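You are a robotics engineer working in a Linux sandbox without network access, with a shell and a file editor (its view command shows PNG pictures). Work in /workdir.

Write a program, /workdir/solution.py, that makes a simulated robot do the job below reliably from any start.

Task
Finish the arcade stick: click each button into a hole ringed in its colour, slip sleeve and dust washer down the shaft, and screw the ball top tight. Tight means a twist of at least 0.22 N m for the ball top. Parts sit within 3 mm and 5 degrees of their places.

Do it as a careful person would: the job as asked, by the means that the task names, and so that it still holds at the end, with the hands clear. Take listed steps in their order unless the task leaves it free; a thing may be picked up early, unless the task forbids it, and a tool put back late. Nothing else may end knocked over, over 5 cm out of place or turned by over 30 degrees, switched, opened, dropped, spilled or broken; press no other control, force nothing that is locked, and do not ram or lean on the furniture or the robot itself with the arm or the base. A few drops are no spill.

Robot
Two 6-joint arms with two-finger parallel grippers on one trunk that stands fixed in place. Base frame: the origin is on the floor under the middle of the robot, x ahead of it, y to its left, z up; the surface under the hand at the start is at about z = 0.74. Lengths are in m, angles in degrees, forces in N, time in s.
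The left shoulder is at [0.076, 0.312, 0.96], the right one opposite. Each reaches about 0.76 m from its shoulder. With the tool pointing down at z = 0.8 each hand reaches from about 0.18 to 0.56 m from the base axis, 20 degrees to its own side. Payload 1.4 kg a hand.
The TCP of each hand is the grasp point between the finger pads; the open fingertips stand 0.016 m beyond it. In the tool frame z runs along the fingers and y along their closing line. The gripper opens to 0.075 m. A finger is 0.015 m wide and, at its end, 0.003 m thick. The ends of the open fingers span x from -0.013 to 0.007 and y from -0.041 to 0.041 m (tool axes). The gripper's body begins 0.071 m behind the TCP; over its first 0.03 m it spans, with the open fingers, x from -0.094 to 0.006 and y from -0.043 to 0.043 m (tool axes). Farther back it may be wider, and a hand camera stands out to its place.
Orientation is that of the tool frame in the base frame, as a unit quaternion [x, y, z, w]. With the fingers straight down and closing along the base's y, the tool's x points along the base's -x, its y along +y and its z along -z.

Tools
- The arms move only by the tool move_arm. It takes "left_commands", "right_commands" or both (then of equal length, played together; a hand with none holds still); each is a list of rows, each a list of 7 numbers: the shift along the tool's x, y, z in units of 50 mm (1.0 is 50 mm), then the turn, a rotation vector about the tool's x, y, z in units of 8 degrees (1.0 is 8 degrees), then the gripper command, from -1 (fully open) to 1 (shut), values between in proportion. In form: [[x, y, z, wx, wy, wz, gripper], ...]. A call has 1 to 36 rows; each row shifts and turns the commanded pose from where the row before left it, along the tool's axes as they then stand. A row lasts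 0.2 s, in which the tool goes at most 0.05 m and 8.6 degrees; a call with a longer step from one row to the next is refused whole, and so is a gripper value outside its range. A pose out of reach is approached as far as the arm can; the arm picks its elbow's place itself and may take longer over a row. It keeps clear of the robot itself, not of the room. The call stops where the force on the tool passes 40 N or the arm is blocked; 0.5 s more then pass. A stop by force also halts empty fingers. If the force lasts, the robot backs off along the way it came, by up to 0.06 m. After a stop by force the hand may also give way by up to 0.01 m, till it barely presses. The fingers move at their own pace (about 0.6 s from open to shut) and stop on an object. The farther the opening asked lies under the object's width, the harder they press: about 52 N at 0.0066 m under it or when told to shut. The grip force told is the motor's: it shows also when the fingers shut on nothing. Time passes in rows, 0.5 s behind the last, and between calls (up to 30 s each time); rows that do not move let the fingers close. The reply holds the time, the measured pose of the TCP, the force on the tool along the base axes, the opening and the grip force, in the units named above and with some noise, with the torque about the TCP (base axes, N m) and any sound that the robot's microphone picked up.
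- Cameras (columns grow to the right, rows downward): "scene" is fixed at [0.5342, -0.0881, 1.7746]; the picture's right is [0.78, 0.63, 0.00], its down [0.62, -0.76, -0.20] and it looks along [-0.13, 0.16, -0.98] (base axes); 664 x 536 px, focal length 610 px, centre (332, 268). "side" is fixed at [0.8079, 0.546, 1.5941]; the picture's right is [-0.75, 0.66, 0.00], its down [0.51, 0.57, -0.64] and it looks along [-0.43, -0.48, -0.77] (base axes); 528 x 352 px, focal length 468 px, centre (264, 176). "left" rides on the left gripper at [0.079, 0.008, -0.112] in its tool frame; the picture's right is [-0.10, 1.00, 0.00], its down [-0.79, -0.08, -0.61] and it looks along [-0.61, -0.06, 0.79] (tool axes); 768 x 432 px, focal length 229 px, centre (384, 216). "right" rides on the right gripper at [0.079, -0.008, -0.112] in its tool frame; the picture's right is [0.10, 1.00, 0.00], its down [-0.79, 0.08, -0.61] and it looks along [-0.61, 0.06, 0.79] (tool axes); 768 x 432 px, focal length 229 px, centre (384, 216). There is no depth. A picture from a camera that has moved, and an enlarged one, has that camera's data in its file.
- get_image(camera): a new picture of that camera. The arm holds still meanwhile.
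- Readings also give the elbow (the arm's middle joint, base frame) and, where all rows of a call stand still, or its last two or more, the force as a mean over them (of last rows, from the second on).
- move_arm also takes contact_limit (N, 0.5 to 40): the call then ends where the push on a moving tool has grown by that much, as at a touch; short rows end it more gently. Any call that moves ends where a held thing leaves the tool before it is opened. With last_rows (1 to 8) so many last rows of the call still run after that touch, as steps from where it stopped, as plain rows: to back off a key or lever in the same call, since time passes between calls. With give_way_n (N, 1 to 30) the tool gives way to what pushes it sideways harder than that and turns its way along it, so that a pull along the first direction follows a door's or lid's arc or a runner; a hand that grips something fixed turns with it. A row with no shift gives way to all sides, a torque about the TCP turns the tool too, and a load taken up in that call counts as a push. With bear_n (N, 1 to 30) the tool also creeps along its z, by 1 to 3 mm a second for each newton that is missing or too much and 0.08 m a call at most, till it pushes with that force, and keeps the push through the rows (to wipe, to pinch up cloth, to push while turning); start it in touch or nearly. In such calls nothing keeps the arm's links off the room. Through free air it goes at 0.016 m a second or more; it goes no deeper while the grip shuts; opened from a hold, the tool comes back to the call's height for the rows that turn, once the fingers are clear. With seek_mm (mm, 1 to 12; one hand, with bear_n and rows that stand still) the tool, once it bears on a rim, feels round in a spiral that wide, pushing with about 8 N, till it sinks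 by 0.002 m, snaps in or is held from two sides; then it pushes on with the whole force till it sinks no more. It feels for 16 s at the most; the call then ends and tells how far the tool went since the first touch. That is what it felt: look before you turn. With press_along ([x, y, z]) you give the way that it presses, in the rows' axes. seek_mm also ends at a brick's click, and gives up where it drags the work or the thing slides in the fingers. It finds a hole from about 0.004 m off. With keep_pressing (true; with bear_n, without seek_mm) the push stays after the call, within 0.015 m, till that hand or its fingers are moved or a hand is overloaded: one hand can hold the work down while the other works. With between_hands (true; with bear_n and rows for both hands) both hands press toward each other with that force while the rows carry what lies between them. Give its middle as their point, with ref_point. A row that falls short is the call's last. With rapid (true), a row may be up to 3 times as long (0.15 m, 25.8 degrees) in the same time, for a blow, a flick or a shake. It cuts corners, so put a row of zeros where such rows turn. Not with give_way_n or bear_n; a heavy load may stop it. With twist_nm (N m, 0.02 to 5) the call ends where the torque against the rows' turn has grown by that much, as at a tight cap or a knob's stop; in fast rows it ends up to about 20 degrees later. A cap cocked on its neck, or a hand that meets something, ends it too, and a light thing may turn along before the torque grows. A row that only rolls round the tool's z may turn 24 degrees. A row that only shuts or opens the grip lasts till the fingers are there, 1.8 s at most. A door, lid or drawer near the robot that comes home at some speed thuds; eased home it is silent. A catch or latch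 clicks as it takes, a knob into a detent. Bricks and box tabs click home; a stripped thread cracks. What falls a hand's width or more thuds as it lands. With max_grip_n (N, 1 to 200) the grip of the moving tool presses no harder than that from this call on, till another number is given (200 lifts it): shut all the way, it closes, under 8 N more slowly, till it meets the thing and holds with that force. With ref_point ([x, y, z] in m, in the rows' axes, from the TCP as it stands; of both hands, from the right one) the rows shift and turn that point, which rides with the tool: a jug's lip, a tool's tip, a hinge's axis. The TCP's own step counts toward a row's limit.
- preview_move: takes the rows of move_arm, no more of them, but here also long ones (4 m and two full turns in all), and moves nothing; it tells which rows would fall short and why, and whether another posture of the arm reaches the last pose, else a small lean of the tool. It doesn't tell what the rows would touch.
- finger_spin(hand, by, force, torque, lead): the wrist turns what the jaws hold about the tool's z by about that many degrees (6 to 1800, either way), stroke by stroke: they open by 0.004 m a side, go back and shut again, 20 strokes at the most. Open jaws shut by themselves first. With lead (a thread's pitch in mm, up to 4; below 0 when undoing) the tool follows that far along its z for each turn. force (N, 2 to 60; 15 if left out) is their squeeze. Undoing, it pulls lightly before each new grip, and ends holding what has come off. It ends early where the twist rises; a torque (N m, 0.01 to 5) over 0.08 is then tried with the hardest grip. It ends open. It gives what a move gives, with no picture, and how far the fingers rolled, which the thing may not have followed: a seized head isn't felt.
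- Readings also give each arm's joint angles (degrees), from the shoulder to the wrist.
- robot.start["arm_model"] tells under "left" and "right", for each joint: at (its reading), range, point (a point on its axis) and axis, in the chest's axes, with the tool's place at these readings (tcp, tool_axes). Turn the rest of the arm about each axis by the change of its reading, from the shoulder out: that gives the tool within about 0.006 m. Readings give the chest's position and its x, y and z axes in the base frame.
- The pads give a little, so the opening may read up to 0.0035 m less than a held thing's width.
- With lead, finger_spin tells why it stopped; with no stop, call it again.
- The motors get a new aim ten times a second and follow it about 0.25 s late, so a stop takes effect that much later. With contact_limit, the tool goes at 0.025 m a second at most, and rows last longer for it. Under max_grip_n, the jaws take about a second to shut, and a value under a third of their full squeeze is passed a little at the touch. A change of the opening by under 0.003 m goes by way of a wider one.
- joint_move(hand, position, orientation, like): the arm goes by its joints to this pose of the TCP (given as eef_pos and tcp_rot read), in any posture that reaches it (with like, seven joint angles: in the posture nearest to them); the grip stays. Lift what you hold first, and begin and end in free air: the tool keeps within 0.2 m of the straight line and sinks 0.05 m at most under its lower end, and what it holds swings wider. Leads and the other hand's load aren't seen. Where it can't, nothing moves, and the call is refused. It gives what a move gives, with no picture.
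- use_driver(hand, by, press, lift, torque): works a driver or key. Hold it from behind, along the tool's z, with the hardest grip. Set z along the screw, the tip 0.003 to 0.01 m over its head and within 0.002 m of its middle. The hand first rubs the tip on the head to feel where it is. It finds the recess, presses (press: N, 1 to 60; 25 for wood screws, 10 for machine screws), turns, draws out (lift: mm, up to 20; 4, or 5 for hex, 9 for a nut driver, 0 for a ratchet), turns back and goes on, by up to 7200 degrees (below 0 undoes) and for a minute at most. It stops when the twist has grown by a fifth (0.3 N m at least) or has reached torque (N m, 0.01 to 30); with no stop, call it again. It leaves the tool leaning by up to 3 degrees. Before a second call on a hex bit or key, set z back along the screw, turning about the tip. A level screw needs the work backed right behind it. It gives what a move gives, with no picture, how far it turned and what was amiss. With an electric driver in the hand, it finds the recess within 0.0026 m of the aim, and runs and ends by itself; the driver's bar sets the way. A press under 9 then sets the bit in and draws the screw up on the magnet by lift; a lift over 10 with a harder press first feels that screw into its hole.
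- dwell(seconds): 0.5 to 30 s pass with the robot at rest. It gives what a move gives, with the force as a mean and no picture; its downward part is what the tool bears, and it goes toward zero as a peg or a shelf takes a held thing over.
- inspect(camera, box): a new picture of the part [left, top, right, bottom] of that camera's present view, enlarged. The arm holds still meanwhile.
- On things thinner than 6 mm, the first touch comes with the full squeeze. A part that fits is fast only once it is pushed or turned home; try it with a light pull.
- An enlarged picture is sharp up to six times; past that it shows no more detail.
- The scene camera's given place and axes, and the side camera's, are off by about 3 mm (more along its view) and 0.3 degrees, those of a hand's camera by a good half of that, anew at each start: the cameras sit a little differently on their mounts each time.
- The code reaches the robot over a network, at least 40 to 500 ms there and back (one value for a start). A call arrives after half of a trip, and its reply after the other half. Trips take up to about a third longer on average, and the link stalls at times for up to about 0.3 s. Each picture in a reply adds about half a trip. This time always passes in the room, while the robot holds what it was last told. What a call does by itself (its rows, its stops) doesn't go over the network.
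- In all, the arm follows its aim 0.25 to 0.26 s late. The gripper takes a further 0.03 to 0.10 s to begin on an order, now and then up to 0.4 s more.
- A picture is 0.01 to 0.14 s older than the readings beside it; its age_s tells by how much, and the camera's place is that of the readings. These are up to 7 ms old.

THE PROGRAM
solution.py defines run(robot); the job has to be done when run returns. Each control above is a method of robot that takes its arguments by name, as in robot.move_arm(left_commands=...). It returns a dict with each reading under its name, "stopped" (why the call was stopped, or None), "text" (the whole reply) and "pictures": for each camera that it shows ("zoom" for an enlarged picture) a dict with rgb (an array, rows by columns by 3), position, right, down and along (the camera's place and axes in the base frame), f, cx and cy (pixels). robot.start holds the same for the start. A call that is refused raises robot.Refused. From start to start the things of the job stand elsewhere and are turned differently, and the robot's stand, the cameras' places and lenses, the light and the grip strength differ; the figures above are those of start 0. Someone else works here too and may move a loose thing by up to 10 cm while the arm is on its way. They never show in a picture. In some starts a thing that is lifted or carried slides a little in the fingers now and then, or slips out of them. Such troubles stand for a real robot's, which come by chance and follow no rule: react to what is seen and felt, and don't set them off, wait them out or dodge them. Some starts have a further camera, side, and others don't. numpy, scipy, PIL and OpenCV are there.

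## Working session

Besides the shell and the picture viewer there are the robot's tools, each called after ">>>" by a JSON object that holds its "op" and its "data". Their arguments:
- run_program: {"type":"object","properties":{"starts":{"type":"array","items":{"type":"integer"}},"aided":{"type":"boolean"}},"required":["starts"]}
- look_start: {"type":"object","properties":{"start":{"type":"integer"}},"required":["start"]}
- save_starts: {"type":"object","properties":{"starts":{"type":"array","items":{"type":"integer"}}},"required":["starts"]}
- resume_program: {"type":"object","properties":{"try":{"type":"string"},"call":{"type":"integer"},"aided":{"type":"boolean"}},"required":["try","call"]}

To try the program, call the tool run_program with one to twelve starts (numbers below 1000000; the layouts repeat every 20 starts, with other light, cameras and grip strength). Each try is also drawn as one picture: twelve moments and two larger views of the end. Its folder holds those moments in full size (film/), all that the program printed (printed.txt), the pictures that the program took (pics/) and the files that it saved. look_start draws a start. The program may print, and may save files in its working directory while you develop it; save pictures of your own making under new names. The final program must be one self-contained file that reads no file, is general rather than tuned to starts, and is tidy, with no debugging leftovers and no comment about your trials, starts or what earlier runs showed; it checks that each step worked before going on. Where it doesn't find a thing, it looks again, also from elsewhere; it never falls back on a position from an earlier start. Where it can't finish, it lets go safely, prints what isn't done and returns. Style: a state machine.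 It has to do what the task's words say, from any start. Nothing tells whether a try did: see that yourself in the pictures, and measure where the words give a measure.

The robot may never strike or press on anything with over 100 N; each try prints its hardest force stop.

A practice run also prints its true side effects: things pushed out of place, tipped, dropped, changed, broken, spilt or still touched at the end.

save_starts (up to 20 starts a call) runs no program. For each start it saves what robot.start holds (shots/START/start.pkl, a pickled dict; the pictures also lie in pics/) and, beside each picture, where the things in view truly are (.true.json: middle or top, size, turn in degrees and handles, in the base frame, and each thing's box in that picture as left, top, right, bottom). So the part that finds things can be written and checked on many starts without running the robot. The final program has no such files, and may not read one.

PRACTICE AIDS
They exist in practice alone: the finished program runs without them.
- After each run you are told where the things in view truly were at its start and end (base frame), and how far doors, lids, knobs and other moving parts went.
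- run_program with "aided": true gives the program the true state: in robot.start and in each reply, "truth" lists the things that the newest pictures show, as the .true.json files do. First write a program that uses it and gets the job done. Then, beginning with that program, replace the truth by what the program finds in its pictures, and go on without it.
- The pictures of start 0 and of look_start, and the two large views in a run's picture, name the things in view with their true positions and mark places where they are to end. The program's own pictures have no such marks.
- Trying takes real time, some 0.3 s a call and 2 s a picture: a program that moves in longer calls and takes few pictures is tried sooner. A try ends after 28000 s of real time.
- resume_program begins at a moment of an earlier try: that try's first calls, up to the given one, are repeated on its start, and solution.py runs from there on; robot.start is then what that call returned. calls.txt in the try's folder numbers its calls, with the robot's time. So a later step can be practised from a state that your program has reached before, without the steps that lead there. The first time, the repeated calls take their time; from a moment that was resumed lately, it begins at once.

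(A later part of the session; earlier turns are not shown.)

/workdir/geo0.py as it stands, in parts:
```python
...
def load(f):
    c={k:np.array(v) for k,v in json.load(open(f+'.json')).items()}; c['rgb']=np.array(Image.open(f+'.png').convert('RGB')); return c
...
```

```bash
cd /workdir && cat src/c_job.py src/z_dev.py src/x1.py; ls runs/008_start3 runs/008_start3/film
```

```text
# ---------------------------------------------------------------------------------- the job

@dataclass(eq=False)
class Part:
    """A loose part and its pose in the case frame."""
    kind: Kind
    pose: np.ndarray

    @property
    def centre(self):
        return apply(self.pose, middle(self.kind))

    @property
    def grip_point(self):
        return apply(self.pose, UP * self.kind.grip_z)


# Where a part goes: it is lined up at the height gate, within tolerance, and let go at the height release.
Seat = namedtuple("Seat", "kind point gate release tolerance hole")
BUTTON_SEATS = [Seat(BUTTONS[hole.colour], hole.centre, 2.5, -11, 0.9, hole) for hole in HOLES]
SHAFT_SEATS = [Seat(SLEEVE, SHAFT, SHAFT_TOP + 2.5, 15, 0.7, None),
               Seat(WASHER, SHAFT, SLEEVE.height + 2.5, 8, 0.45, None),
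               Seat(BALL, SHAFT, SHAFT_TOP + 2.5, SHAFT_TOP - 3, 0.6, None)]
SAFE_HEIGHT = SHAFT_TOP + 14
STROKE = 100


def pad_point(kind):
    return np.array([1.0, 0.0, kind.pad_z])


def box_distance(points, centre, half):
    out = np.abs(points - centre) - half
    return np.linalg.norm(np.maximum(out, 0), axis=1) + np.minimum(out.max(1), 0)


def post_distance(points, foot, radius, height):
    flat = np.column_stack([np.linalg.norm((points - foot)[:, :2], axis=1), points[:, 2] - foot[2]])
    return box_distance(flat, 0, np.array([radius, height]))


class Job:
    """The state machine. Each state is a method that returns the next state."""

    def __init__(self, robot):
        self.robot = robot
        self.hands = [Hand(robot, side) for side in ("left", "right")]
        self.todo = BUTTON_SEATS + SHAFT_SEATS
        self.filled = []
        self.loose = []
        self.case = None
        self.hand = self.part = self.seat = self.held = None
        self.lean = self.swing = 0.0
        self.tries = 0

    # ------------------------------------------------------------------ seeing

    def look(self, slack_mm=3.0, slack_deg=1.0):
        """Takes a picture with the working hand and corrects its pose by the rings, where they show."""
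        hand = self.hand
        view = hand.picture()
        fingers = view.hidden
        if self.held is not None:
            kind, pose = self.seat.kind, inverse(hand.eye) @ self.held
            view.hidden = lambda points: fingers(points) | behind_part(points, np.zeros(3), kind, pose, 1.5)
        fit = fit_panel(view, inverse(hand.camera), self.filled, inverse(hand.eye)[:3, 3], slack_mm, slack_deg)
        view.hidden = fingers
        hand.located = fit is not None
        if fit:
            hand.fix = inverse(hand.eye @ fit.pose @ hand.base @ hand.read)
        return view

    def see_part(self, view, slack_mm):
        """Corrects the pose of the part that is to be picked up from a picture of the working hand."""
        camera = self.hand.camera
        fit = fit_part(view, self.part.kind, inverse(camera) @ self.part.pose, slack_mm, 2)
        if fit:
            self.part.pose = camera @ fit.pose
        return fit is not None

    def see_part_closely(self, slack_mm):
        view = self.hand.picture(apply(inverse(self.hand.pose), self.part.centre), 26)
        return self.see_part(view, slack_mm)

    def see_held(self, slack_mm=3.0, slack_deg=3.0):
        """Measures how the part sits in the fingers."""
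        hand, kind = self.hand, self.seat.kind
        view = hand.picture(apply(self.held, middle(kind)), 24)
        fit = fit_part(view, kind, inverse(hand.eye) @ self.held, slack_mm, 0.01 if kind is BALL else slack_deg)
        if fit:
            self.held = hand.eye @ fit.pose
        return fit is not None

    # ------------------------------------------------------------------ moving

    def park(self, hand):
        if not hand.parked:
            point, heading = PARKS[hand.side]
            goal = hand.base @ frame(tool_rotation(heading, 15), point)
            rise = shift(UP * max(goal[2, 3] - 60 - hand.pose[2, 3], 0)) @ hand.pose
            hand.parked = hand.go(rise, goal)

    def travel(self, goal, opening=None):
        """Goes up, across and down, so that the fingers and their load pass over the shaft."""
        hand = self.hand
        below = 20 if self.held is None else length(self.held[:3, 3]) + 3
        near_shaft = max(hand.pose[1, 3], goal[1, 3]) > 0
        height = (SAFE_HEIGHT if near_shaft else 22) + below
        above = [shift(UP * max(height - pose[2, 3], 0)) @ pose for pose in (hand.pose, goal)]
        arrived = hand.go(*above, goal, opening=opening, pace=35 if self.held is None else 25)
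        return arrived and length(hand.lag()) < 9

    def prepare(self, hand):
        """Makes a hand the working one: the other is parked, its camera measured and its pose found."""
        for other in self.hands:
            if other is not hand:
                self.park(other)
        self.hand, sign = hand, 1 if hand.side == "left" else -1
        for x, y, z in ((300, 410, 880), (250, 450, 860), (340, 380, 910)):
            if not hand.calibrated:
                hand.go(hand.base @ frame(tool_rotation(15 * sign, 5), (x, y * sign, z)))
                hand.calibrate()
        if not hand.calibrated:
            raise Trouble(f"the {hand.side} fingertips can't be made out")
        if hand.parked or not hand.located and hand.pose[2, 3] > 55:
            for x, y, z in ((-50, 110, 110), (-70, 70, 140), (-20, 150, 130)):
                point = np.array([x, y * sign - 40, z], float)
                self.travel(frame(tool_rotation(hand.heading(point), 20), point))
                self.look(8, 3)
                if hand.located:
                    return True
            return False
        return True

    def clearance(self, pose, opening, part):
        """How far the gripper stays from the case, the shaft and the other loose parts."""
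        points = apply(pose, gripper_points(opening))
        distances = [box_distance(points, UP * -30, np.append(CASE_HALF, 30)), post_distance(points, SHAFT, 7, SHAFT_TOP)]
        distances += [post_distance(points, hole.centre, hole.radius, 8) for hole in self.filled]
        distances += [post_distance(points, other.centre, other.kind.width / 2, other.kind.height / 2 + 2)
                      for other in self.loose if other is not part]
        return min(distance.min() for distance in distances)

    def grasp_pose(self, hand, part, lean, swing):
        rotation = tool_rotation(hand.heading(part.centre) + swing, lean)
        return placed(rotation, pad_point(part.kind), part.grip_point)

    def least_lean(self, hand, part, seat):
        """The least lean of the fingers with which the arm reaches both the part and its seat."""
        places = [(part.grip_point + UP * 30, 0), (seat.point + UP * (seat.gate + seat.kind.grip_z + 12), 0)]
        if seat.kind is BALL:
            places += [(seat.point + UP * 45, swing) for swing in (-STROKE / 2, STROKE / 2)]
        for lean in range(10, 47):
            if all(hand.bend(placed(tool_rotation(hand.heading(point) + swing, lean), pad_point(seat.kind), point))
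                   >= LEAST_BEND - max(lean - 30, 0) for point, swing in places):
                return lean
        return 90

    def best_swing(self):
        """The turn of the hand about the upright that leaves the most room round the part."""
        hand, part = self.hand, self.part

        def cost(swing):
            pose = self.grasp_pose(hand, part, self.lean, swing)
            room = self.clearance(pose, part.kind.width + 2 * part.kind.gap, part)
            return max(6 - room, 0) + abs(swing) / 40 + max(LEAST_BEND - hand.bend(shift(UP * 30) @ pose), 0)
        return min(range(-90, 91, 10), key=cost)

    def seat_pose(self, height, offset=(0, 0, 0)):
        """The tool's pose that has the held part upright over its seat, with its foot at a height."""
        rotation = tool_rotation(self.hand.heading(self.seat.point), self.lean)
        axis = rotation @ self.held[:3, 2]
        rotation = turn(unit(np.cross(axis, UP)) * angle_between(axis, UP)) @ rotation
        return placed(rotation, self.held[:3, 3], self.seat.point + offset + UP * height)

    def foot(self):
        """Where the held part's foot is, from its seat."""
        return (self.hand.pose @ self.held)[:3, 3] - self.seat.point

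    # ------------------------------------------------------------------ states

    def survey(self):
        for hand in self.hands:
            self.park(hand)
        view = View(self.robot.get_image(camera="scene")["pictures"]["scene"])
        found = find_case(view, self.filled)
        if not found:
            raise Trouble("the case isn't in sight")
        self.case, seen = found
        for hand in self.hands:
            hand.base = inverse(self.case)
        views = [zoomed(self.robot, "scene", view.focal, view.centre, view.size, apply(seen, (0, y, BOARD_Z)), 170)
                 for y in (-225, 0, 225)]
        self.loose = []
        kinds = [*BUTTONS.values(), WASHER, BALL, SLEEVE]
        for kind in kinds:
            wanted = sum(seat.kind is kind for seat in self.todo)
            sightings = [entry for tile in views for entry in find_loose(tile, seen, kind, self.filled)]
            for score, point in sorted(sightings, key=lambda entry: -entry[0]):
                part = Part(kind, shift(point))
                if kind is SLEEVE and ground(point) == 0:
                    continue
                if wanted and all(length(part.centre - other.centre) > 0.6 * other.kind.width for other in self.loose):
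                    self.loose.append(part)
                    wanted -= 1
        return self.plan

    def plan(self):
        if not self.todo:
            return self.finish
        seats = [seat for seat in self.todo if seat.hole] or self.todo[:1]
        options = [(self.least_lean(hand, part, seat), hand, part, seat) for seat in seats
                   for part in self.loose if part.kind is seat.kind for hand in self.hands]
        if not options:
            raise Trouble("a part is missing")

        def strain(lean):
            return max(lean - 15, 0) ** 2

        def cost(option):
            lean, hand, part, seat = option
            rest = [other[0] for other in options
                    if other[2].kind is part.kind and other[2] is not part and other[3] is not seat]
            pair = [max(other[0], min((last[0] for last in options if last[2].kind is part.kind
                                       and last[2] is not other[2] and last[3] is not other[3]), default=0))
                    for other in options if other[2].kind is part.kind]
            regret = strain(max(lean, min(rest, default=0))) - strain(min(pair))
            way = length(part.centre - seat.point)
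            crossing = (part.centre[1] > 0) != (hand.side == "left")
            return regret + 100 * (hand is not self.hand) + 60 * crossing + way / 10 + part.centre[0] / 3 + lean
        self.lean, hand, self.part, self.seat = min(options, key=cost)
        if self.lean > 60:
            raise Trouble(f"the {self.seat.kind.name} is out of reach")
        self.tries = 0
        if not self.prepare(hand):
            raise Trouble("the rings can't be made out")
        return self.approach

    def approach(self):
        part, kind = self.part, self.part.kind
        self.swing = self.best_swing()
        hover = shift(UP * (kind.height - kind.grip_z + 30)) @ self.grasp_pose(self.hand, part, self.lean, self.swing)
        if not self.travel(hover, kind.width + 2 * kind.gap):
            raise Trouble("the way is blocked")
        view = self.look()
        if not self.see_part(view, 12):
            raise Trouble("the part is gone")
        return self.grasp

    def grasp(self):
        hand, part, kind = self.hand, self.part, self.part.kind
        pad = pad_point(kind)

        def goal():
            return self.grasp_pose(hand, part, self.lean, self.swing)
        for height in (kind.height - kind.grip_z + 8, 0)[bool(self.seat.hole):]:
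            hand.nudge(shift(UP * height) @ goal(), pad, 1.0)
            for _ in range(5):
                if not self.see_part_closely(4):
                    raise Trouble("the part is gone")
                miss = apply(hand.pose, pad) - part.grip_point - UP * height
                if length(miss[:2]) < 2.0 and abs(miss[2]) < (4 if height else 1.3 if kind is WASHER else 2):
                    break
                hand.nudge(shift(UP * height) @ goal(), pad)
        hand.grip(0)
        self.held = inverse(hand.pose) @ shift(part.pose[:3, 3])
        self.held[1, 3] -= apply(self.held, UP * kind.grip_z)[1]
        if abs(hand.opening - kind.width + 1) > 3:
            raise Trouble("the grip missed")
        self.loose.remove(part)
        return self.carry

    def carry(self):
        if not self.travel(self.seat_pose(SHAFT_TOP + 14 if not self.seat.hole else 16)):
            raise Trouble("the way is blocked")
        if self.hand.opening < self.seat.kind.width - 5:
            raise Trouble("the part slipped")
        if not self.see_held():
            raise Trouble("the part isn't seen in the fingers")
        return self.line_up

    def line_up(self):
        hand, seat = self.hand, self.seat
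        for _ in range(14):
            self.look()
            foot = self.foot()
            if hand.located and length(foot[:2]) < seat.tolerance and abs(foot[2] - seat.gate) < 2.2:
                return self.insert
            height = seat.gate + (8 if length(foot[:2]) > 3 else 0.4 * max(foot[2] - seat.gate - 8, 0))
            hand.nudge(self.seat_pose(height), self.held[:3, 3])
        raise Trouble("the hand doesn't settle")

    def insert(self):
        hand, seat = self.hand, self.seat
        for step in range(12):
            before = self.foot()[2]
            if before < seat.release + 2.5:
                return {BALL.name: self.screw}.get(seat.kind.name, self.press if seat.hole else self.let_down)
            if hand.lag()[2] > 7.5:
                break
            hand.nudge(self.seat_pose(max(before - (7 if step == 0 else 10), seat.release)), self.held[:3, 3], 1.0)
            self.look()
        self.tries += 1
        if seat.kind is BALL:
            return self.screw
        if self.tries > 5:
            raise Trouble("the part doesn't go in")
        hand.go(self.seat_pose(seat.gate + 10), pace=8)
        self.see_held()
        return self.line_up

    def let_down(self):
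        hand = self.hand
        hand.grip(self.seat.kind.width + 9)
        self.held = None
        hand.push(UP * 35, 15)
        self.look()
        hand.picture(apply(inverse(hand.pose), SHAFT + UP * 15), 30)
        self.todo = [seat for seat in self.todo if seat is not self.seat]
        return self.plan

    def press(self):
        hand, seat = self.hand, self.seat
        hand.grip(seat.kind.width + 5)
        self.held = None
        rotation = hand.pose[:3, :3]

        def tip_at(height):
            return placed(rotation, TIP - (1.5, 0, 0), seat.point + UP * height)
        hand.go(tip_at(26), pace=12)
        hand.grip(0)
        self.look()
        hand.nudge(tip_at(12), TIP, 1.0)
        for depth in (20, 10, 10):
            hand.push(-UP * depth, 4)
            if "snap" in hand.heard:
                break
        hand.go(tip_at(30), pace=15)
        self.filled.append(seat.hole)
        self.look()
        hand.picture(apply(inverse(hand.pose), seat.point), 26)
        self.todo = [other for other in self.todo if other is not seat]
        return self.plan

    def screw(self):
        raise Trouble("not yet")

    def finish(self):
        for hand in self.hands:
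            self.park(hand)


def run(robot):
    job = Job(robot)
    state = job.survey
    try:
        while state:
            state = state()
    except Trouble as trouble:
        print("Not done:", trouble)


# ======================= DEV HARNESS (not part of the final program) =======================
import pickle as _pk, time as _tm, traceback as _tb, os as _os
np.set_printoptions(suppress=True, linewidth=200, precision=2)
_LOG = []
_N = [0]
def _f(v): return '(' + ' '.join('%.1f' % x for x in v) + ')'
class _Rob:
    def __init__(s, r): s._r = r; s.start = r.start; s.Refused = r.Refused
    def __getattr__(s, name):
        fn = getattr(s._r, name)
        def call(**k):
            _N[0] += 1
            r = fn(**k)
            for p in (r.get('pictures') or {}).values(): p['n'] = _N[0]; p['cam'] = k.get('camera')
            return r
        return call
_vi = View.__init__
def _vinit(s, p):
    _vi(s, p); s.n = p.get('n'); s.cam = p.get('cam'); s.meta = {k: v for k, v in p.items() if k != 'rgb'}
View.__init__ = _vinit
_JOB = [None]
def _ctx():
    j = _JOB[0]; h = j and j.hand
    return dict(eye=h and h.eye.copy(), opening=h and h.opening, held=j and j.held, pose=h and h.pose, filled=[i for i, x in enumerate(HOLES) if j and any(x is y for y in j.filled)])
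_fp = fit_part
def fit_part(view, kind, guess, *a, **k):
    r = _fp(view, kind, guess, *a, **k); c = _ctx()
    _LOG.append(dict(t='part', n=view.n, cam=view.cam, meta=view.meta, kind=kind.name, guess=guess, a=a, k=k, r=r and tuple(r), **c))
    if view.cam in ('left', 'right') and not _QUIET[0]:
        print('    #%s fit %s' % (view.n, kind.name), r and '%.2f tool%s ax%s moved%s' % (r.share, _f(apply(c['eye'] @ r.pose, UP * kind.grip_z)), _f((c['eye'] @ r.pose)[:2, 2] * 57.3), _f(c['eye'][:3, :3] @ (apply(r.pose, middle(kind)) - apply(guess, middle(kind))))))
    return r
_QUIET = [False]
_fpan = fit_panel
def fit_panel(view, guess, filled, pivot, *a, **k):
    r = _fpan(view, guess, filled, pivot, *a, **k); c = _ctx()
    _LOG.append(dict(t='panel', n=view.n, cam=view.cam, meta=view.meta, guess=guess, pivot=pivot, a=a, r=r and tuple(r), **c))
    j = _JOB[0]; ft = ''
    if r and j.held is not None: ft = ' FOOT' + _f((inverse(r.pose) @ inverse(c['eye']) @ j.held)[:3, 3] - j.seat.point) + _f((inverse(r.pose) @ inverse(c['eye']) @ j.held)[:2, 2] * 57.3)
    print('    #%s pnp' % view.n, r and '%d %.2f jump%s %.1f%s' % (r.count, r.share, _f(apply(inverse(r.pose), pivot) - apply(inverse(guess), pivot)), length(turn_vector(r.pose[:3, :3] @ guess[:3, :3].T)), ft))
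    return r
_tk = Hand.take
def _take(s, r):
    _tk(s, r)
    if hasattr(s, 'aim'):
        extra = [l for l in r['text'].split('\n') if not l.startswith(('left_', 'right_', 'chest', 'time')) and 'allow a turn' not in l and l]
        q = r[s.side + '_joint angles']
        print('  #%d %.0fs %s at%s lag%s %.1f F%s Tz %.2f w %.1f elb %.0f' % (_N[0], r['time'], s.side[0], _f(s.pose[:3, 3]), _f(s.lag()), length(turn_vector(s.read[:3, :3] @ s.aim[:3, :3].T)), _f(s.force), s.torque[2], s.opening, q[3]), r['stopped'] or '', extra or '')
Hand.take = _take
_cal = Hand.calibrate
def _calibrate(s):
    r = _cal(s); print('    calib', s.side, r, _f((s.mount - s.eye)[:3, 3])); return r
Hand.calibrate = _calibrate
_KINDS = {k.name: k for k in [*BUTTONS.values(), SLEEVE, WASHER, BALL]}
_CONST = [*_KINDS.values(), *HOLES, *BUTTON_SEATS, *SHAFT_SEATS]
class _P(_pk.Pickler):
    def persistent_id(s, o):
        if isinstance(o, _Rob): return ('robot',)
        if isinstance(o, tuple):
            for i, c in enumerate(_CONST):
                if o is c: return ('const', i)
        if isinstance(o, type) and o.__name__ in ('Job', 'Hand', 'Part', 'Grasp'): return ('cls', o.__name__)
        if isinstance(o, View): return ('none',)
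def _snap(job, name):
    _os.makedirs('snap', exist_ok=True)
    for h in job.hands: h.reply = {k: v for k, v in h.reply.items() if k != 'pictures'}
    with open('snap/%04d.pkl' % _N[0], 'wb') as f: _P(f).dump((job, name))
def _load(path, rob):
    class U(_pk.Unpickler):
        def persistent_load(s, p): return rob if p[0] == 'robot' else _CONST[p[1]] if p[0] == 'const' else globals()[p[1]] if p[0] == 'cls' else None
    return U(open(path, 'rb')).load()
def _wrap(name):
    fn = getattr(Job, name)
    def st(s):
        _JOB[0] = s
        try: _snap(s, name)
        except Exception as e: print('snap failed', e)
        print('== #%d %s' % (_N[0], name), s.seat and s.seat.kind.name, s.hand and s.hand.side, s.seat and _f(s.seat.point[:2]), 'lean', s.lean, 'swing', s.swing, 'tries', s.tries)
        r = fn(s)
        if name in ('survey', 'search'): print('    case', s.case is not None and _f(s.case[:3, 3]), [(p.kind.name[:5], _f(p.pose[:3, 3]), round(angle_between(p.pose[:3, 2], UP))) for p in s.loose])
        return r
    st.__name__ = name
    setattr(Job, name, st)
_FIRST = Job.survey.__code__.co_firstlineno
for _name, _fn in list(vars(Job).items()):
    if hasattr(_fn, '__code__') and _fn.__code__.co_firstlineno >= _FIRST and _fn.__code__.co_argcount == 1: _wrap(_name)
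_run = run
def run(robot):
    rob = _Rob(robot); t0 = _tm.time()
    try:
        if DEV.get('resume'):
            _N[0] = DEV['resume'][1]
            job, name = _load('/workdir/runs/%s/snap/%04d.pkl' % DEV['resume'], rob); _JOB[0] = job
            state = getattr(job, DEV.get('state', name))
            if 'hook' in DEV: state = DEV['hook'](job) or state
            if hasattr(job, 'work'): job.work(state)
            else:
                while state: state = state()
        else:
            if 'init' in DEV:
                ini = Job.__init__
                def init(s, r): ini(s, r); DEV['init'](s)
                Job.__init__ = init
            _run(rob)
    except Exception: print(_tb.format_exc())
    finally:
        _pk.dump(_LOG, open('log.pkl', 'wb')); print('END calls', _N[0], 'wall %.0f' % (_tm.time() - t0)); print('\n' * 3000)
DEV = {}
def _i(job): job.todo = list(SHAFT_SEATS)
DEV['init'] = _i
runs/008_start3:
calls.txt
film
film.png
log.pkl
pics
printed.txt
snap
solution.py

runs/008_start3/film:
00_0s.png
01_10s.png
02_23s.png
03_28s.png
04_39s.png
05_51s.png
06_62s.png
07_73s.png
08_84s.png
09_89s.png
10_101s.png
11_115s.png
```

View /workdir/runs/008_start3/film.png

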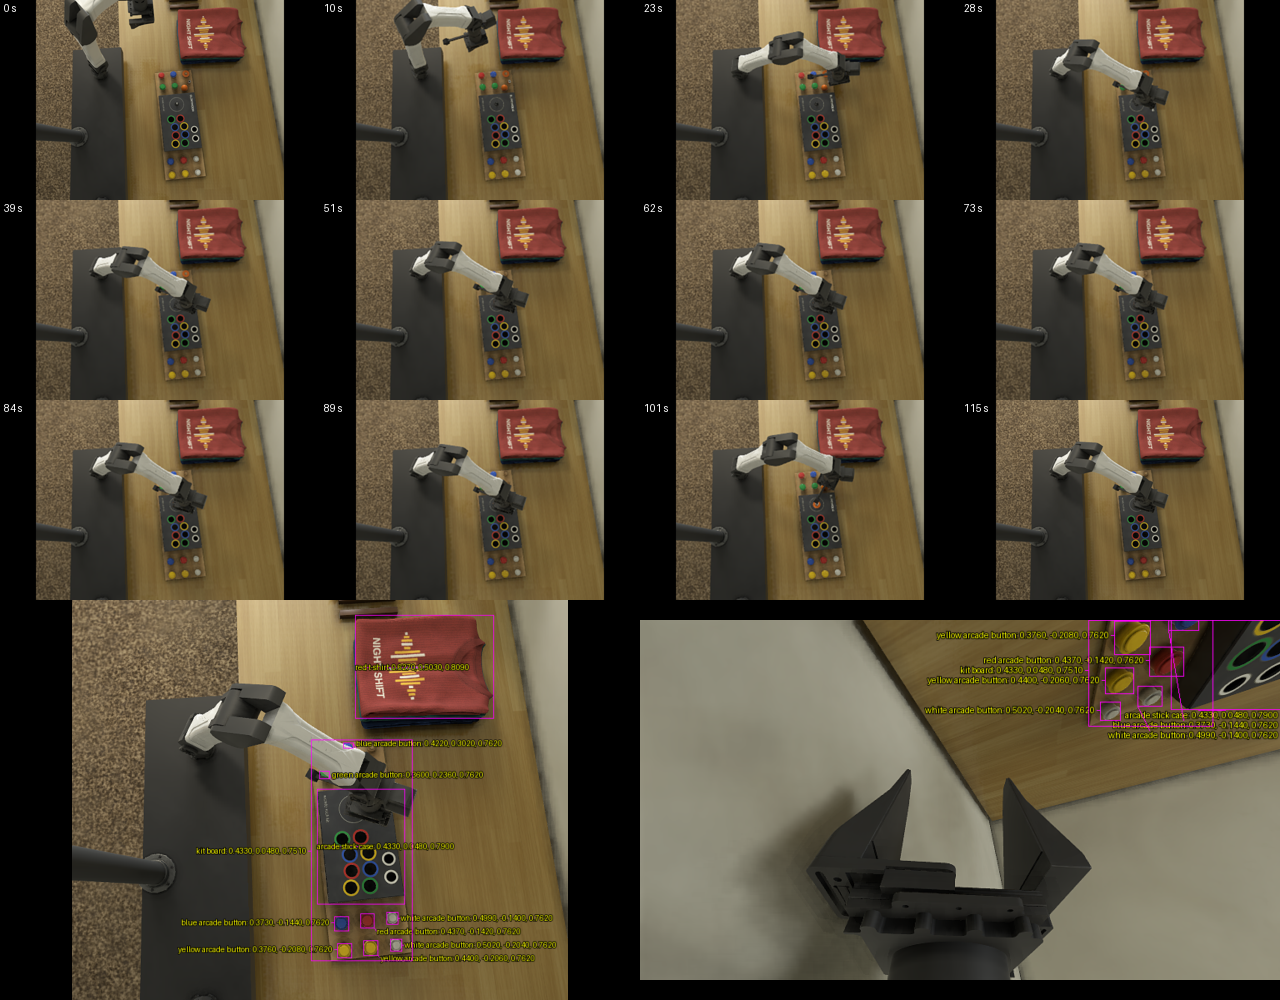

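```bash
cd /workdir && grep -v '^$' runs/008_start3/printed.txt | head -40; grep -v '^$' runs/008_start3/printed.txt | tail -40; ls runs/008_start3/snap; ls runs/008_start3/pics | head -20
```

```text
== #0 survey None None None lean 0.0 swing 0.0 tries 0
  #1 2s l at(262.5 479.4 979.9) lag(2.5 -0.6 -0.1) 0.6 F(1.6 2.1 1.1) Tz -0.03 w 74.9 elb 108  
  #2 4s r at(280.3 -448.6 987.0) lag(20.3 31.4 7.0) 11.9 F(6.9 12.1 4.6) Tz 0.99 w 73.6 elb 108  
    case (441.0 53.1 798.0) [('dust ', '(64.0 254.0 -39.0)', 0), ('ball ', '(46.3 176.2 -50.0)', 0), ('sleev', '(76.5 205.3 -50.0)', 0)]
== #6 plan None None None lean 0.0 swing 0.0 tries 0
  #7 8s l at(-129.9 360.5 83.4) lag(1.9 0.2 1.4) 0.6 F(-0.7 0.0 1.1) Tz 0.08 w 74.9 elb 119  
  #9 8s l at(-130.1 360.5 83.4) lag(1.7 0.2 1.4) 0.6 F(-0.1 0.8 1.3) Tz 0.03 w 74.9 elb 119  
  #11 10s l at(-131.1 359.8 81.3) lag(0.7 -0.6 -0.7) 0.1 F(0.3 -1.0 -0.9) Tz 0.01 w 19.8 elb 119  
    calib left True (-1.4 -2.0 -1.7)
  #13 13s l at(-52.6 69.9 112.4) lag(-2.6 -0.1 2.4) 0.4 F(-1.5 0.2 -0.6) Tz 0.02 w 19.8 elb 104  
    #14 pnp 602 0.85 jump(9.7 9.8 -3.1) 2.0
== #14 approach sleeve left (-6.0 84.0) lean 10 swing 0.0 tries 0
  #15 16s l at(76.1 203.5 17.8) lag(0.1 -1.7 2.8) 0.6 F(0.3 -0.5 0.7) Tz 0.00 w 29.7 elb 78  
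    #16 pnp 86 0.95 jump(6.2 -8.9 5.1) 0.8
    #16 fit sleeve 0.90 tool(13.7 10.5 52.1) ax(-10.1 0.1) moved(-1.8 -0.1 -0.1)
== #16 grasp sleeve left (-6.0 84.0) lean 10 swing 10 tries 0
  #17 19s l at(78.2 207.6 -6.1) lag(0.8 0.8 3.5) 0.4 F(0.1 -0.6 0.8) Tz 0.03 w 29.7 elb 81  
    #18 fit sleeve 0.91 tool(5.2 -2.2 23.8) ax(-8.6 0.1) moved(0.8 0.1 -0.8)
  #19 20s l at(76.6 206.2 -8.0) lag(0.5 1.4 1.9) 0.3 F(0.6 -0.3 0.3) Tz -0.01 w 29.7 elb 82  
    #20 fit sleeve 0.89 tool(3.5 -2.5 22.2) ax(-8.4 0.1) moved(0.2 -1.3 -0.0)
  #21 21s l at(76.0 205.5 -8.3) lag(-0.1 2.8 0.2) 0.4 F(-3.0 0.2 -0.2) Tz -0.03 w 29.7 elb 82  
    #22 fit sleeve 0.90 tool(3.1 -2.0 21.9) ax(-8.2 0.1) moved(-0.2 -1.4 -0.5)
  #23 23s l at(77.5 201.3 -19.0) lag(1.1 0.5 2.6) 0.4 F(-2.0 0.5 0.7) Tz 0.00 w 29.7 elb 82  
    #24 fit sleeve 0.75 tool(2.7 1.9 11.1) ax(-7.9 0.0) moved(0.7 0.5 0.2)
  #25 24s l at(77.1 202.1 -21.0) lag(2.0 -0.3 2.7) 0.4 F(0.5 -0.1 0.5) Tz -0.03 w 29.7 elb 82  
    #26 fit sleeve 0.76 tool(1.7 1.8 8.8) ax(-7.9 -0.0) moved(-0.2 1.0 0.1)
  #27 25s l at(76.7 203.1 -21.0) lag(1.6 0.7 2.7) 0.4 F(-0.9 0.0 -0.2) Tz -0.03 w 13.1 elb 82  
== #27 carry sleeve left (-6.0 84.0) lean 10 swing 10 tries 0
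  #28 28s l at(-8.4 84.3 77.1) lag(-1.8 0.1 1.4) 0.4 F(0.2 0.1 1.5) Tz -0.01 w 12.7 elb 90  
    #29 fit sleeve 0.91 tool(2.5 0.4 8.2) ax(-5.8 1.2) moved(1.3 0.3 -0.5)
== #29 line_up sleeve left (-6.0 84.0) lean 10 swing 10 tries 0
    #30 pnp 657 0.88 jump(-0.3 8.7 -3.2) 0.6 FOOT(-2.3 10.1 47.0)(-2.6 2.3)
  #31 30s l at(-4.7 84.1 71.6) lag(-1.0 1.3 1.4) 0.4 F(-1.6 1.1 -0.4) Tz -0.01 w 12.7 elb 84  
    #32 pnp 647 0.88 jump(0.6 0.6 0.3) 0.2 FOOT(1.1 1.6 44.9)(-0.6 0.9)
  #33 31s l at(-4.2 82.5 65.7) lag(-0.3 0.8 2.7) 0.3 F(-4.5 1.7 -0.3) Tz 0.00 w 12.7 elb 84  
    #34 pnp 644 0.89 jump(0.0 0.3 -0.0) 0.0 FOOT(0.9 -0.1 38.6)(-0.0 -0.0)
  #35 32s l at(-3.7 82.8 65.7) lag(0.9 0.7 4.6) 0.4 F(-0.1 -0.1 0.6) Tz 0.03 w 12.7 elb 84  
    #36 pnp 633 0.87 jump(-0.2 0.0 -0.0) 0.0 FOOT(1.1 -0.3 38.5)(-0.1 0.0)
  #37 33s l at(-5.2 82.8 62.7) lag(0.6 0.5 3.4) 0.3 F(0.6 -0.2 0.5) Tz -0.02 w 12.7 elb 84  
    #38 pnp 647 0.90 jump(0.3 0.3 -0.0) 0.0 FOOT(-0.0 0.2 35.8)(0.0 -0.0)
  #121 89s l at(-6.1 84.3 21.8) lag(0.5 -0.5 3.6) 0.3 F(0.1 0.3 0.7) Tz 0.02 w 36.9 elb 95  
    #122 pnp 485 0.88 jump(-0.1 -0.2 -0.1) 0.1 FOOT(0.9 -0.8 10.1)(-0.1 0.0)
== #122 let_down dust washer left (-6.0 84.0) lean 10 swing 0 tries 2
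  #123 91s l at(-6.7 84.3 20.0) lag(-0.0 -0.4 2.0) 0.2 F(2.6 -0.5 0.7) Tz 0.03 w 46.6 elb 95  
  #124 92s l at(-8.7 86.1 48.7) lag(-2.1 1.5 -4.3) 0.5 F(-0.9 0.3 -1.7) Tz 0.00 w 46.6 elb 92  
    #125 pnp 511 0.88 jump(-0.4 -0.6 -0.4) 0.1
== #126 plan dust washer left (-6.0 84.0) lean 10 swing 0 tries 2
== #126 approach ball top left (-6.0 84.0) lean 10 swing 0 tries 0
  #127 96s l at(46.1 173.4 26.2) lag(0.2 -2.1 3.3) 0.5 F(0.3 -0.1 0.1) Tz 0.02 w 42.7 elb 82  
    #128 pnp None
    #128 fit ball top 0.73 tool(13.1 15.9 66.9) ax(-11.1 -1.2) moved(5.0 14.4 6.2)
== #128 grasp ball top left (-6.0 84.0) lean 10 swing 70 tries 0
  #129 99s l at(30.7 181.2 -9.7) lag(-0.7 -0.5 0.0) 0.2 F(1.5 -0.5 0.2) Tz -0.02 w 42.7 elb 90  
    #130 fit ball top 0.87 tool(6.8 -1.6 26.7) ax(-10.1 -2.5) moved(1.6 0.3 -4.9)
  #131 100s l at(29.1 179.0 -7.3) lag(-2.2 0.3 -4.9) 0.7 F(-0.4 0.7 -1.0) Tz 0.01 w 42.7 elb 90  
    #132 fit ball top 0.88 tool(6.7 -2.1 29.3) ax(-9.9 -1.1) moved(1.1 -0.4 -0.4)
  #133 101s l at(29.9 176.0 -2.7) lag(-1.7 0.1 -5.2) 0.7 F(0.1 -0.8 -0.9) Tz -0.04 w 42.7 elb 89  
    #134 fit ball top 0.90 tool(5.3 -0.6 33.6) ax(-8.2 0.9) moved(1.0 -0.7 -0.3)
  #135 103s l at(32.6 175.4 -18.4) lag(0.8 0.1 3.2) 0.4 F(-0.8 0.3 0.3) Tz 0.01 w 42.7 elb 90  
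    #136 fit ball top 0.56 tool(1.9 3.0 20.5) ax(-6.7 -0.0) moved(-1.6 0.6 2.2)
  #137 104s l at(30.8 176.1 -27.7) lag(0.8 -1.3 3.4) 0.5 F(1.1 -0.2 -0.4) Tz 0.02 w 42.7 elb 91  
    #138 fit ball top 0.57 tool(-0.2 1.2 11.1) ax(-7.3 0.0) moved(-0.4 0.5 -0.5)
  #139 106s l at(30.3 176.1 -28.5) lag(0.3 -1.3 2.6) 0.4 F(1.1 -0.5 1.9) Tz 0.02 w 33.6 elb 91  
== #139 carry ball top left (-6.0 84.0) lean 10 swing 70 tries 0
  #140 110s l at(-8.6 87.8 73.0) lag(0.1 2.5 0.2) 0.6 F(2.9 -1.2 0.1) Tz 0.06 w 33.6 elb 90  
    #141 fit ball top 0.91 tool(0.2 -0.1 9.2) ax(-9.7 -0.2) moved(1.5 -0.1 -0.5)
== #141 line_up ball top left (-6.0 84.0) lean 10 swing 70 tries 0
    #142 pnp 584 0.88 jump(0.4 0.4 0.3) 0.2 FOOT(-1.6 2.3 48.6)(0.4 -0.0)
  #143 111s l at(-5.6 85.4 65.3) lag(1.2 1.8 1.6) 0.3 F(-0.3 -0.1 1.3) Tz 0.00 w 33.6 elb 90  
    #144 pnp 592 0.89 jump(0.1 0.4 0.3) 0.0 FOOT(1.4 0.8 41.5)(0.2 0.1)
  #145 112s l at(-6.4 85.2 60.4) lag(1.5 1.9 0.9) 0.3 F(-2.1 1.5 1.1) Tz 0.04 w 33.6 elb 91  
    #146 pnp 567 0.88 jump(0.1 0.7 -0.2) 0.1 FOOT(0.7 0.4 36.4)(0.2 0.0)
  #147 113s l at(-6.9 84.6 60.4) lag(1.5 1.1 1.0) 0.3 F(-0.5 0.5 -0.2) Tz -0.04 w 33.6 elb 91  
    #148 pnp 570 0.89 jump(-0.3 -0.5 -0.0) 0.0 FOOT(0.3 -0.2 36.3)(0.2 0.1)
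== #148 insert ball top left (-6.0 84.0) lean 10 swing 70 tries 0
  #149 114s l at(-7.6 83.5 56.6) lag(1.4 0.2 2.6) 0.1 F(2.1 -0.7 1.1) Tz -0.05 w 33.6 elb 92  
    #150 pnp 563 0.88 jump(0.6 0.7 -0.3) 0.0 FOOT(0.8 0.6 31.7)(-0.1 -0.3)
== #150 screw ball top left (-6.0 84.0) lean 10 swing 70 tries 0
Not done: not yet
END calls 150 wall 208
0000.pkl
0006.pkl
0014.pkl
0016.pkl
0027.pkl
0029.pkl
0038.pkl
0044.pkl
0048.pkl
0050.pkl
0055.pkl
0057.pkl
0084.pkl
0090.pkl
0101.pkl
0107.pkl
0116.pkl
0122.pkl
0126.pkl
0128.pkl
0139.pkl
0141.pkl
0148.pkl
0150.pkl
000_left.json
000_left.png
000_right.json
000_right.png
000_scene.json
000_scene.png
000_side.json
000_side.png
003_scene.json
003_scene.png
004_zoom.json
004_zoom.png
005_zoom.json
005_zoom.png
006_zoom.json
006_zoom.png
008_left.json
008_left.png
010_zoom.json
010_zoom.png
```

```bash
cd /workdir && cat mont.py; ls shots/0 shots/0/pics; python - <<'E'
import pickle,numpy as np
np.set_printoptions(suppress=True,precision=0,linewidth=200)
for s in range(20):
    st=pickle.load(open(f'shots/{s}/start.pkl','rb'))
    print(s, np.array(st['left_eef_pos'])*1000, np.array(st['right_eef_pos'])*1000, list(st['pictures']), np.array(st['pictures']['scene']['position'])*1000, 'side' in st['pictures'] and np.array(st['pictures']['side']['position'])*1000)
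E
```

```text
import sys
from PIL import Image
def mont(files,out,cols=2,scale=1):
    ims=[Image.open(f).convert('RGB') if isinstance(f,str) else Image.fromarray(f) for f in files]
    ims=[i.resize((int(i.width*scale),int(i.height*scale)),Image.LANCZOS) for i in ims]
    w=max(i.width for i in ims);h=max(i.height for i in ims)
    M=Image.new('RGB',(w*cols,h*((len(ims)+cols-1)//cols)))
    for j,i in enumerate(ims): M.paste(i,(w*(j%cols),h*(j//cols)))
    M.save(out)
if __name__=='__main__':
    mont(sys.argv[4:],sys.argv[1],int(sys.argv[2]),float(sys.argv[3]))
shots/0:
pics
start.pkl

shots/0/pics:
000_left.json
000_left.png
000_left.true.json
000_right.json
000_right.png
000_right.true.json
000_scene.json
000_scene.png
000_scene.true.json
000_side.json
000_side.png
000_side.true.json
0 [245. 482. 982.] [ 308. -130.  983.] ['scene', 'right', 'left', 'side'] [ 534.  -88. 1775.] [ 808.  546. 1594.]
1 [311. 242. 983.] [ 287. -425.  981.] ['scene', 'right', 'left', 'side'] [ 334. -343. 1784.] [ 704.  565. 1519.]
2 [270. 454. 981.] [ 255. -474. 1028.] ['scene', 'right', 'left', 'side'] [ 629.   76. 1851.] [ 706.  756. 1939.]
3 [ 240.  482. 1032.] [ 279. -440. 1011.] ['scene', 'right', 'left', 'side'] [ 334.  -67. 1872.] [ 800. 1008. 1621.]
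4 [300. 149. 983.] [ 316. -106.  982.] ['scene', 'right', 'left', 'side'] [ 559.   50. 2065.] [ 681.  452. 1482.]
5 [334. 211. 983.] [ 273. -449.  982.] ['scene', 'right', 'left', 'side'] [ 450. -412. 1755.] [ 736.  538. 1467.]
6 [292. 161. 983.] [ 247. -115. 1025.] ['scene', 'right', 'left', 'side'] [ 738.    5. 2004.] [ 537.  572. 1455.]
7 [311. 125. 983.] [ 289. -168.  983.] ['scene', 'right', 'left', 'side'] [ 608.   -3. 2059.] [ 540.  545. 1478.]
8 [265. 462. 982.] [ 316. -104.  982.] ['scene', 'right', 'left', 'side'] [ 799.  -53. 2074.] [ 501.  725. 1529.]
9 [ 300.  146. 1028.] [ 277. -441.  980.] ['scene', 'right', 'left', 'side'] [ 513.  245. 2120.] [ 632.  564. 1480.]
10 [240. 488. 982.] [ 283. -437. 1011.] ['scene', 'right', 'left', 'side'] [ 302. -237. 1828.] [ 720.  435. 1686.]
11 [314. 118. 982.] [ 320. -230.  983.] ['scene', 'right', 'left', 'side'] [ 633. -145. 1685.] [ 723.  465. 1428.]
12 [229. 500. 983.] [ 286. -422.  980.] ['scene', 'right', 'left', 'side'] [ 520.  -32. 1874.] [ 537.  748. 1550.]
13 [ 221.  501. 1020.] [271. -38. 982.] ['scene', 'right', 'left', 'side'] [ 360.  480. 1733.] [ 721. 1012. 1718.]
14 [258. 468. 981.] [ 312. -118.  982.] ['scene', 'right', 'left', 'side'] [ 524.  412. 1742.] [ 621. -452. 1570.]
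15 [274. 441. 983.] [ 246. -483.  982.] ['scene', 'right', 'left', 'side'] [ 242.  -20. 1864.] [ 687.  448. 1697.]
16 [240. 488. 982.] [ 280. -435.  981.] ['scene', 'right', 'left', 'side'] [  85. -150. 1803.] [ 492.  576. 1674.]
17 [259. 467. 981.] [ 265. -460. 1030.] ['scene', 'right', 'left', 'side'] [ 290.  -39. 1866.] [ 670.  618. 1563.]
18 [316. 112. 984.] [ 255.  -98. 1018.] ['scene', 'right', 'left', 'side'] [ 471.  110. 2073.] [ 759. -403. 1467.]
19 [238. 491. 982.] [ 284. -433. 1012.] ['scene', 'right', 'left', 'side'] [ 511.  161. 1834.] [ 786.  766. 1869.]
```

```bash
cd /workdir && python - <<'E'
import pickle,numpy as np,cv2
tiles=[]
for s in range(20):
    st=pickle.load(open(f'shots/{s}/start.pkl','rb'))
    p=st['pictures']['scene']
    R=np.array([p['right'],p['down'],p['along']]);c=np.array(p['position'])
    xs=np.linspace(1.0,-0.1,300);ys=np.linspace(0.85,-0.85,464)
    X,Y=np.meshgrid(xs,ys,indexing='ij')
    P=np.stack([X,Y,0*X+0.74],-1)-c
    q=P@R.T
    u=(p['cx']+p['f']*q[...,0]/q[...,2]).astype(np.float32);v=(p['cy']+p['f']*q[...,1]/q[...,2]).astype(np.float32)
    im=cv2.remap(np.ascontiguousarray(p['rgb']),u,v,cv2.INTER_LINEAR)
    for y in (-0.6,-0.45,0.45,0.6):
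        col=int((0.85-y)/1.7*464); im[::6,col]=(0,255,255)
    cv2.putText(im,str(s),(5,20),0,0.7,(255,255,0),2)
    tiles.append(im)
m=np.vstack([np.hstack(tiles[i*4:i*4+4]) for i in range(5)])
cv2.imwrite('v_walls.png',m[...,::-1])
E
```

```text
(no output)
```

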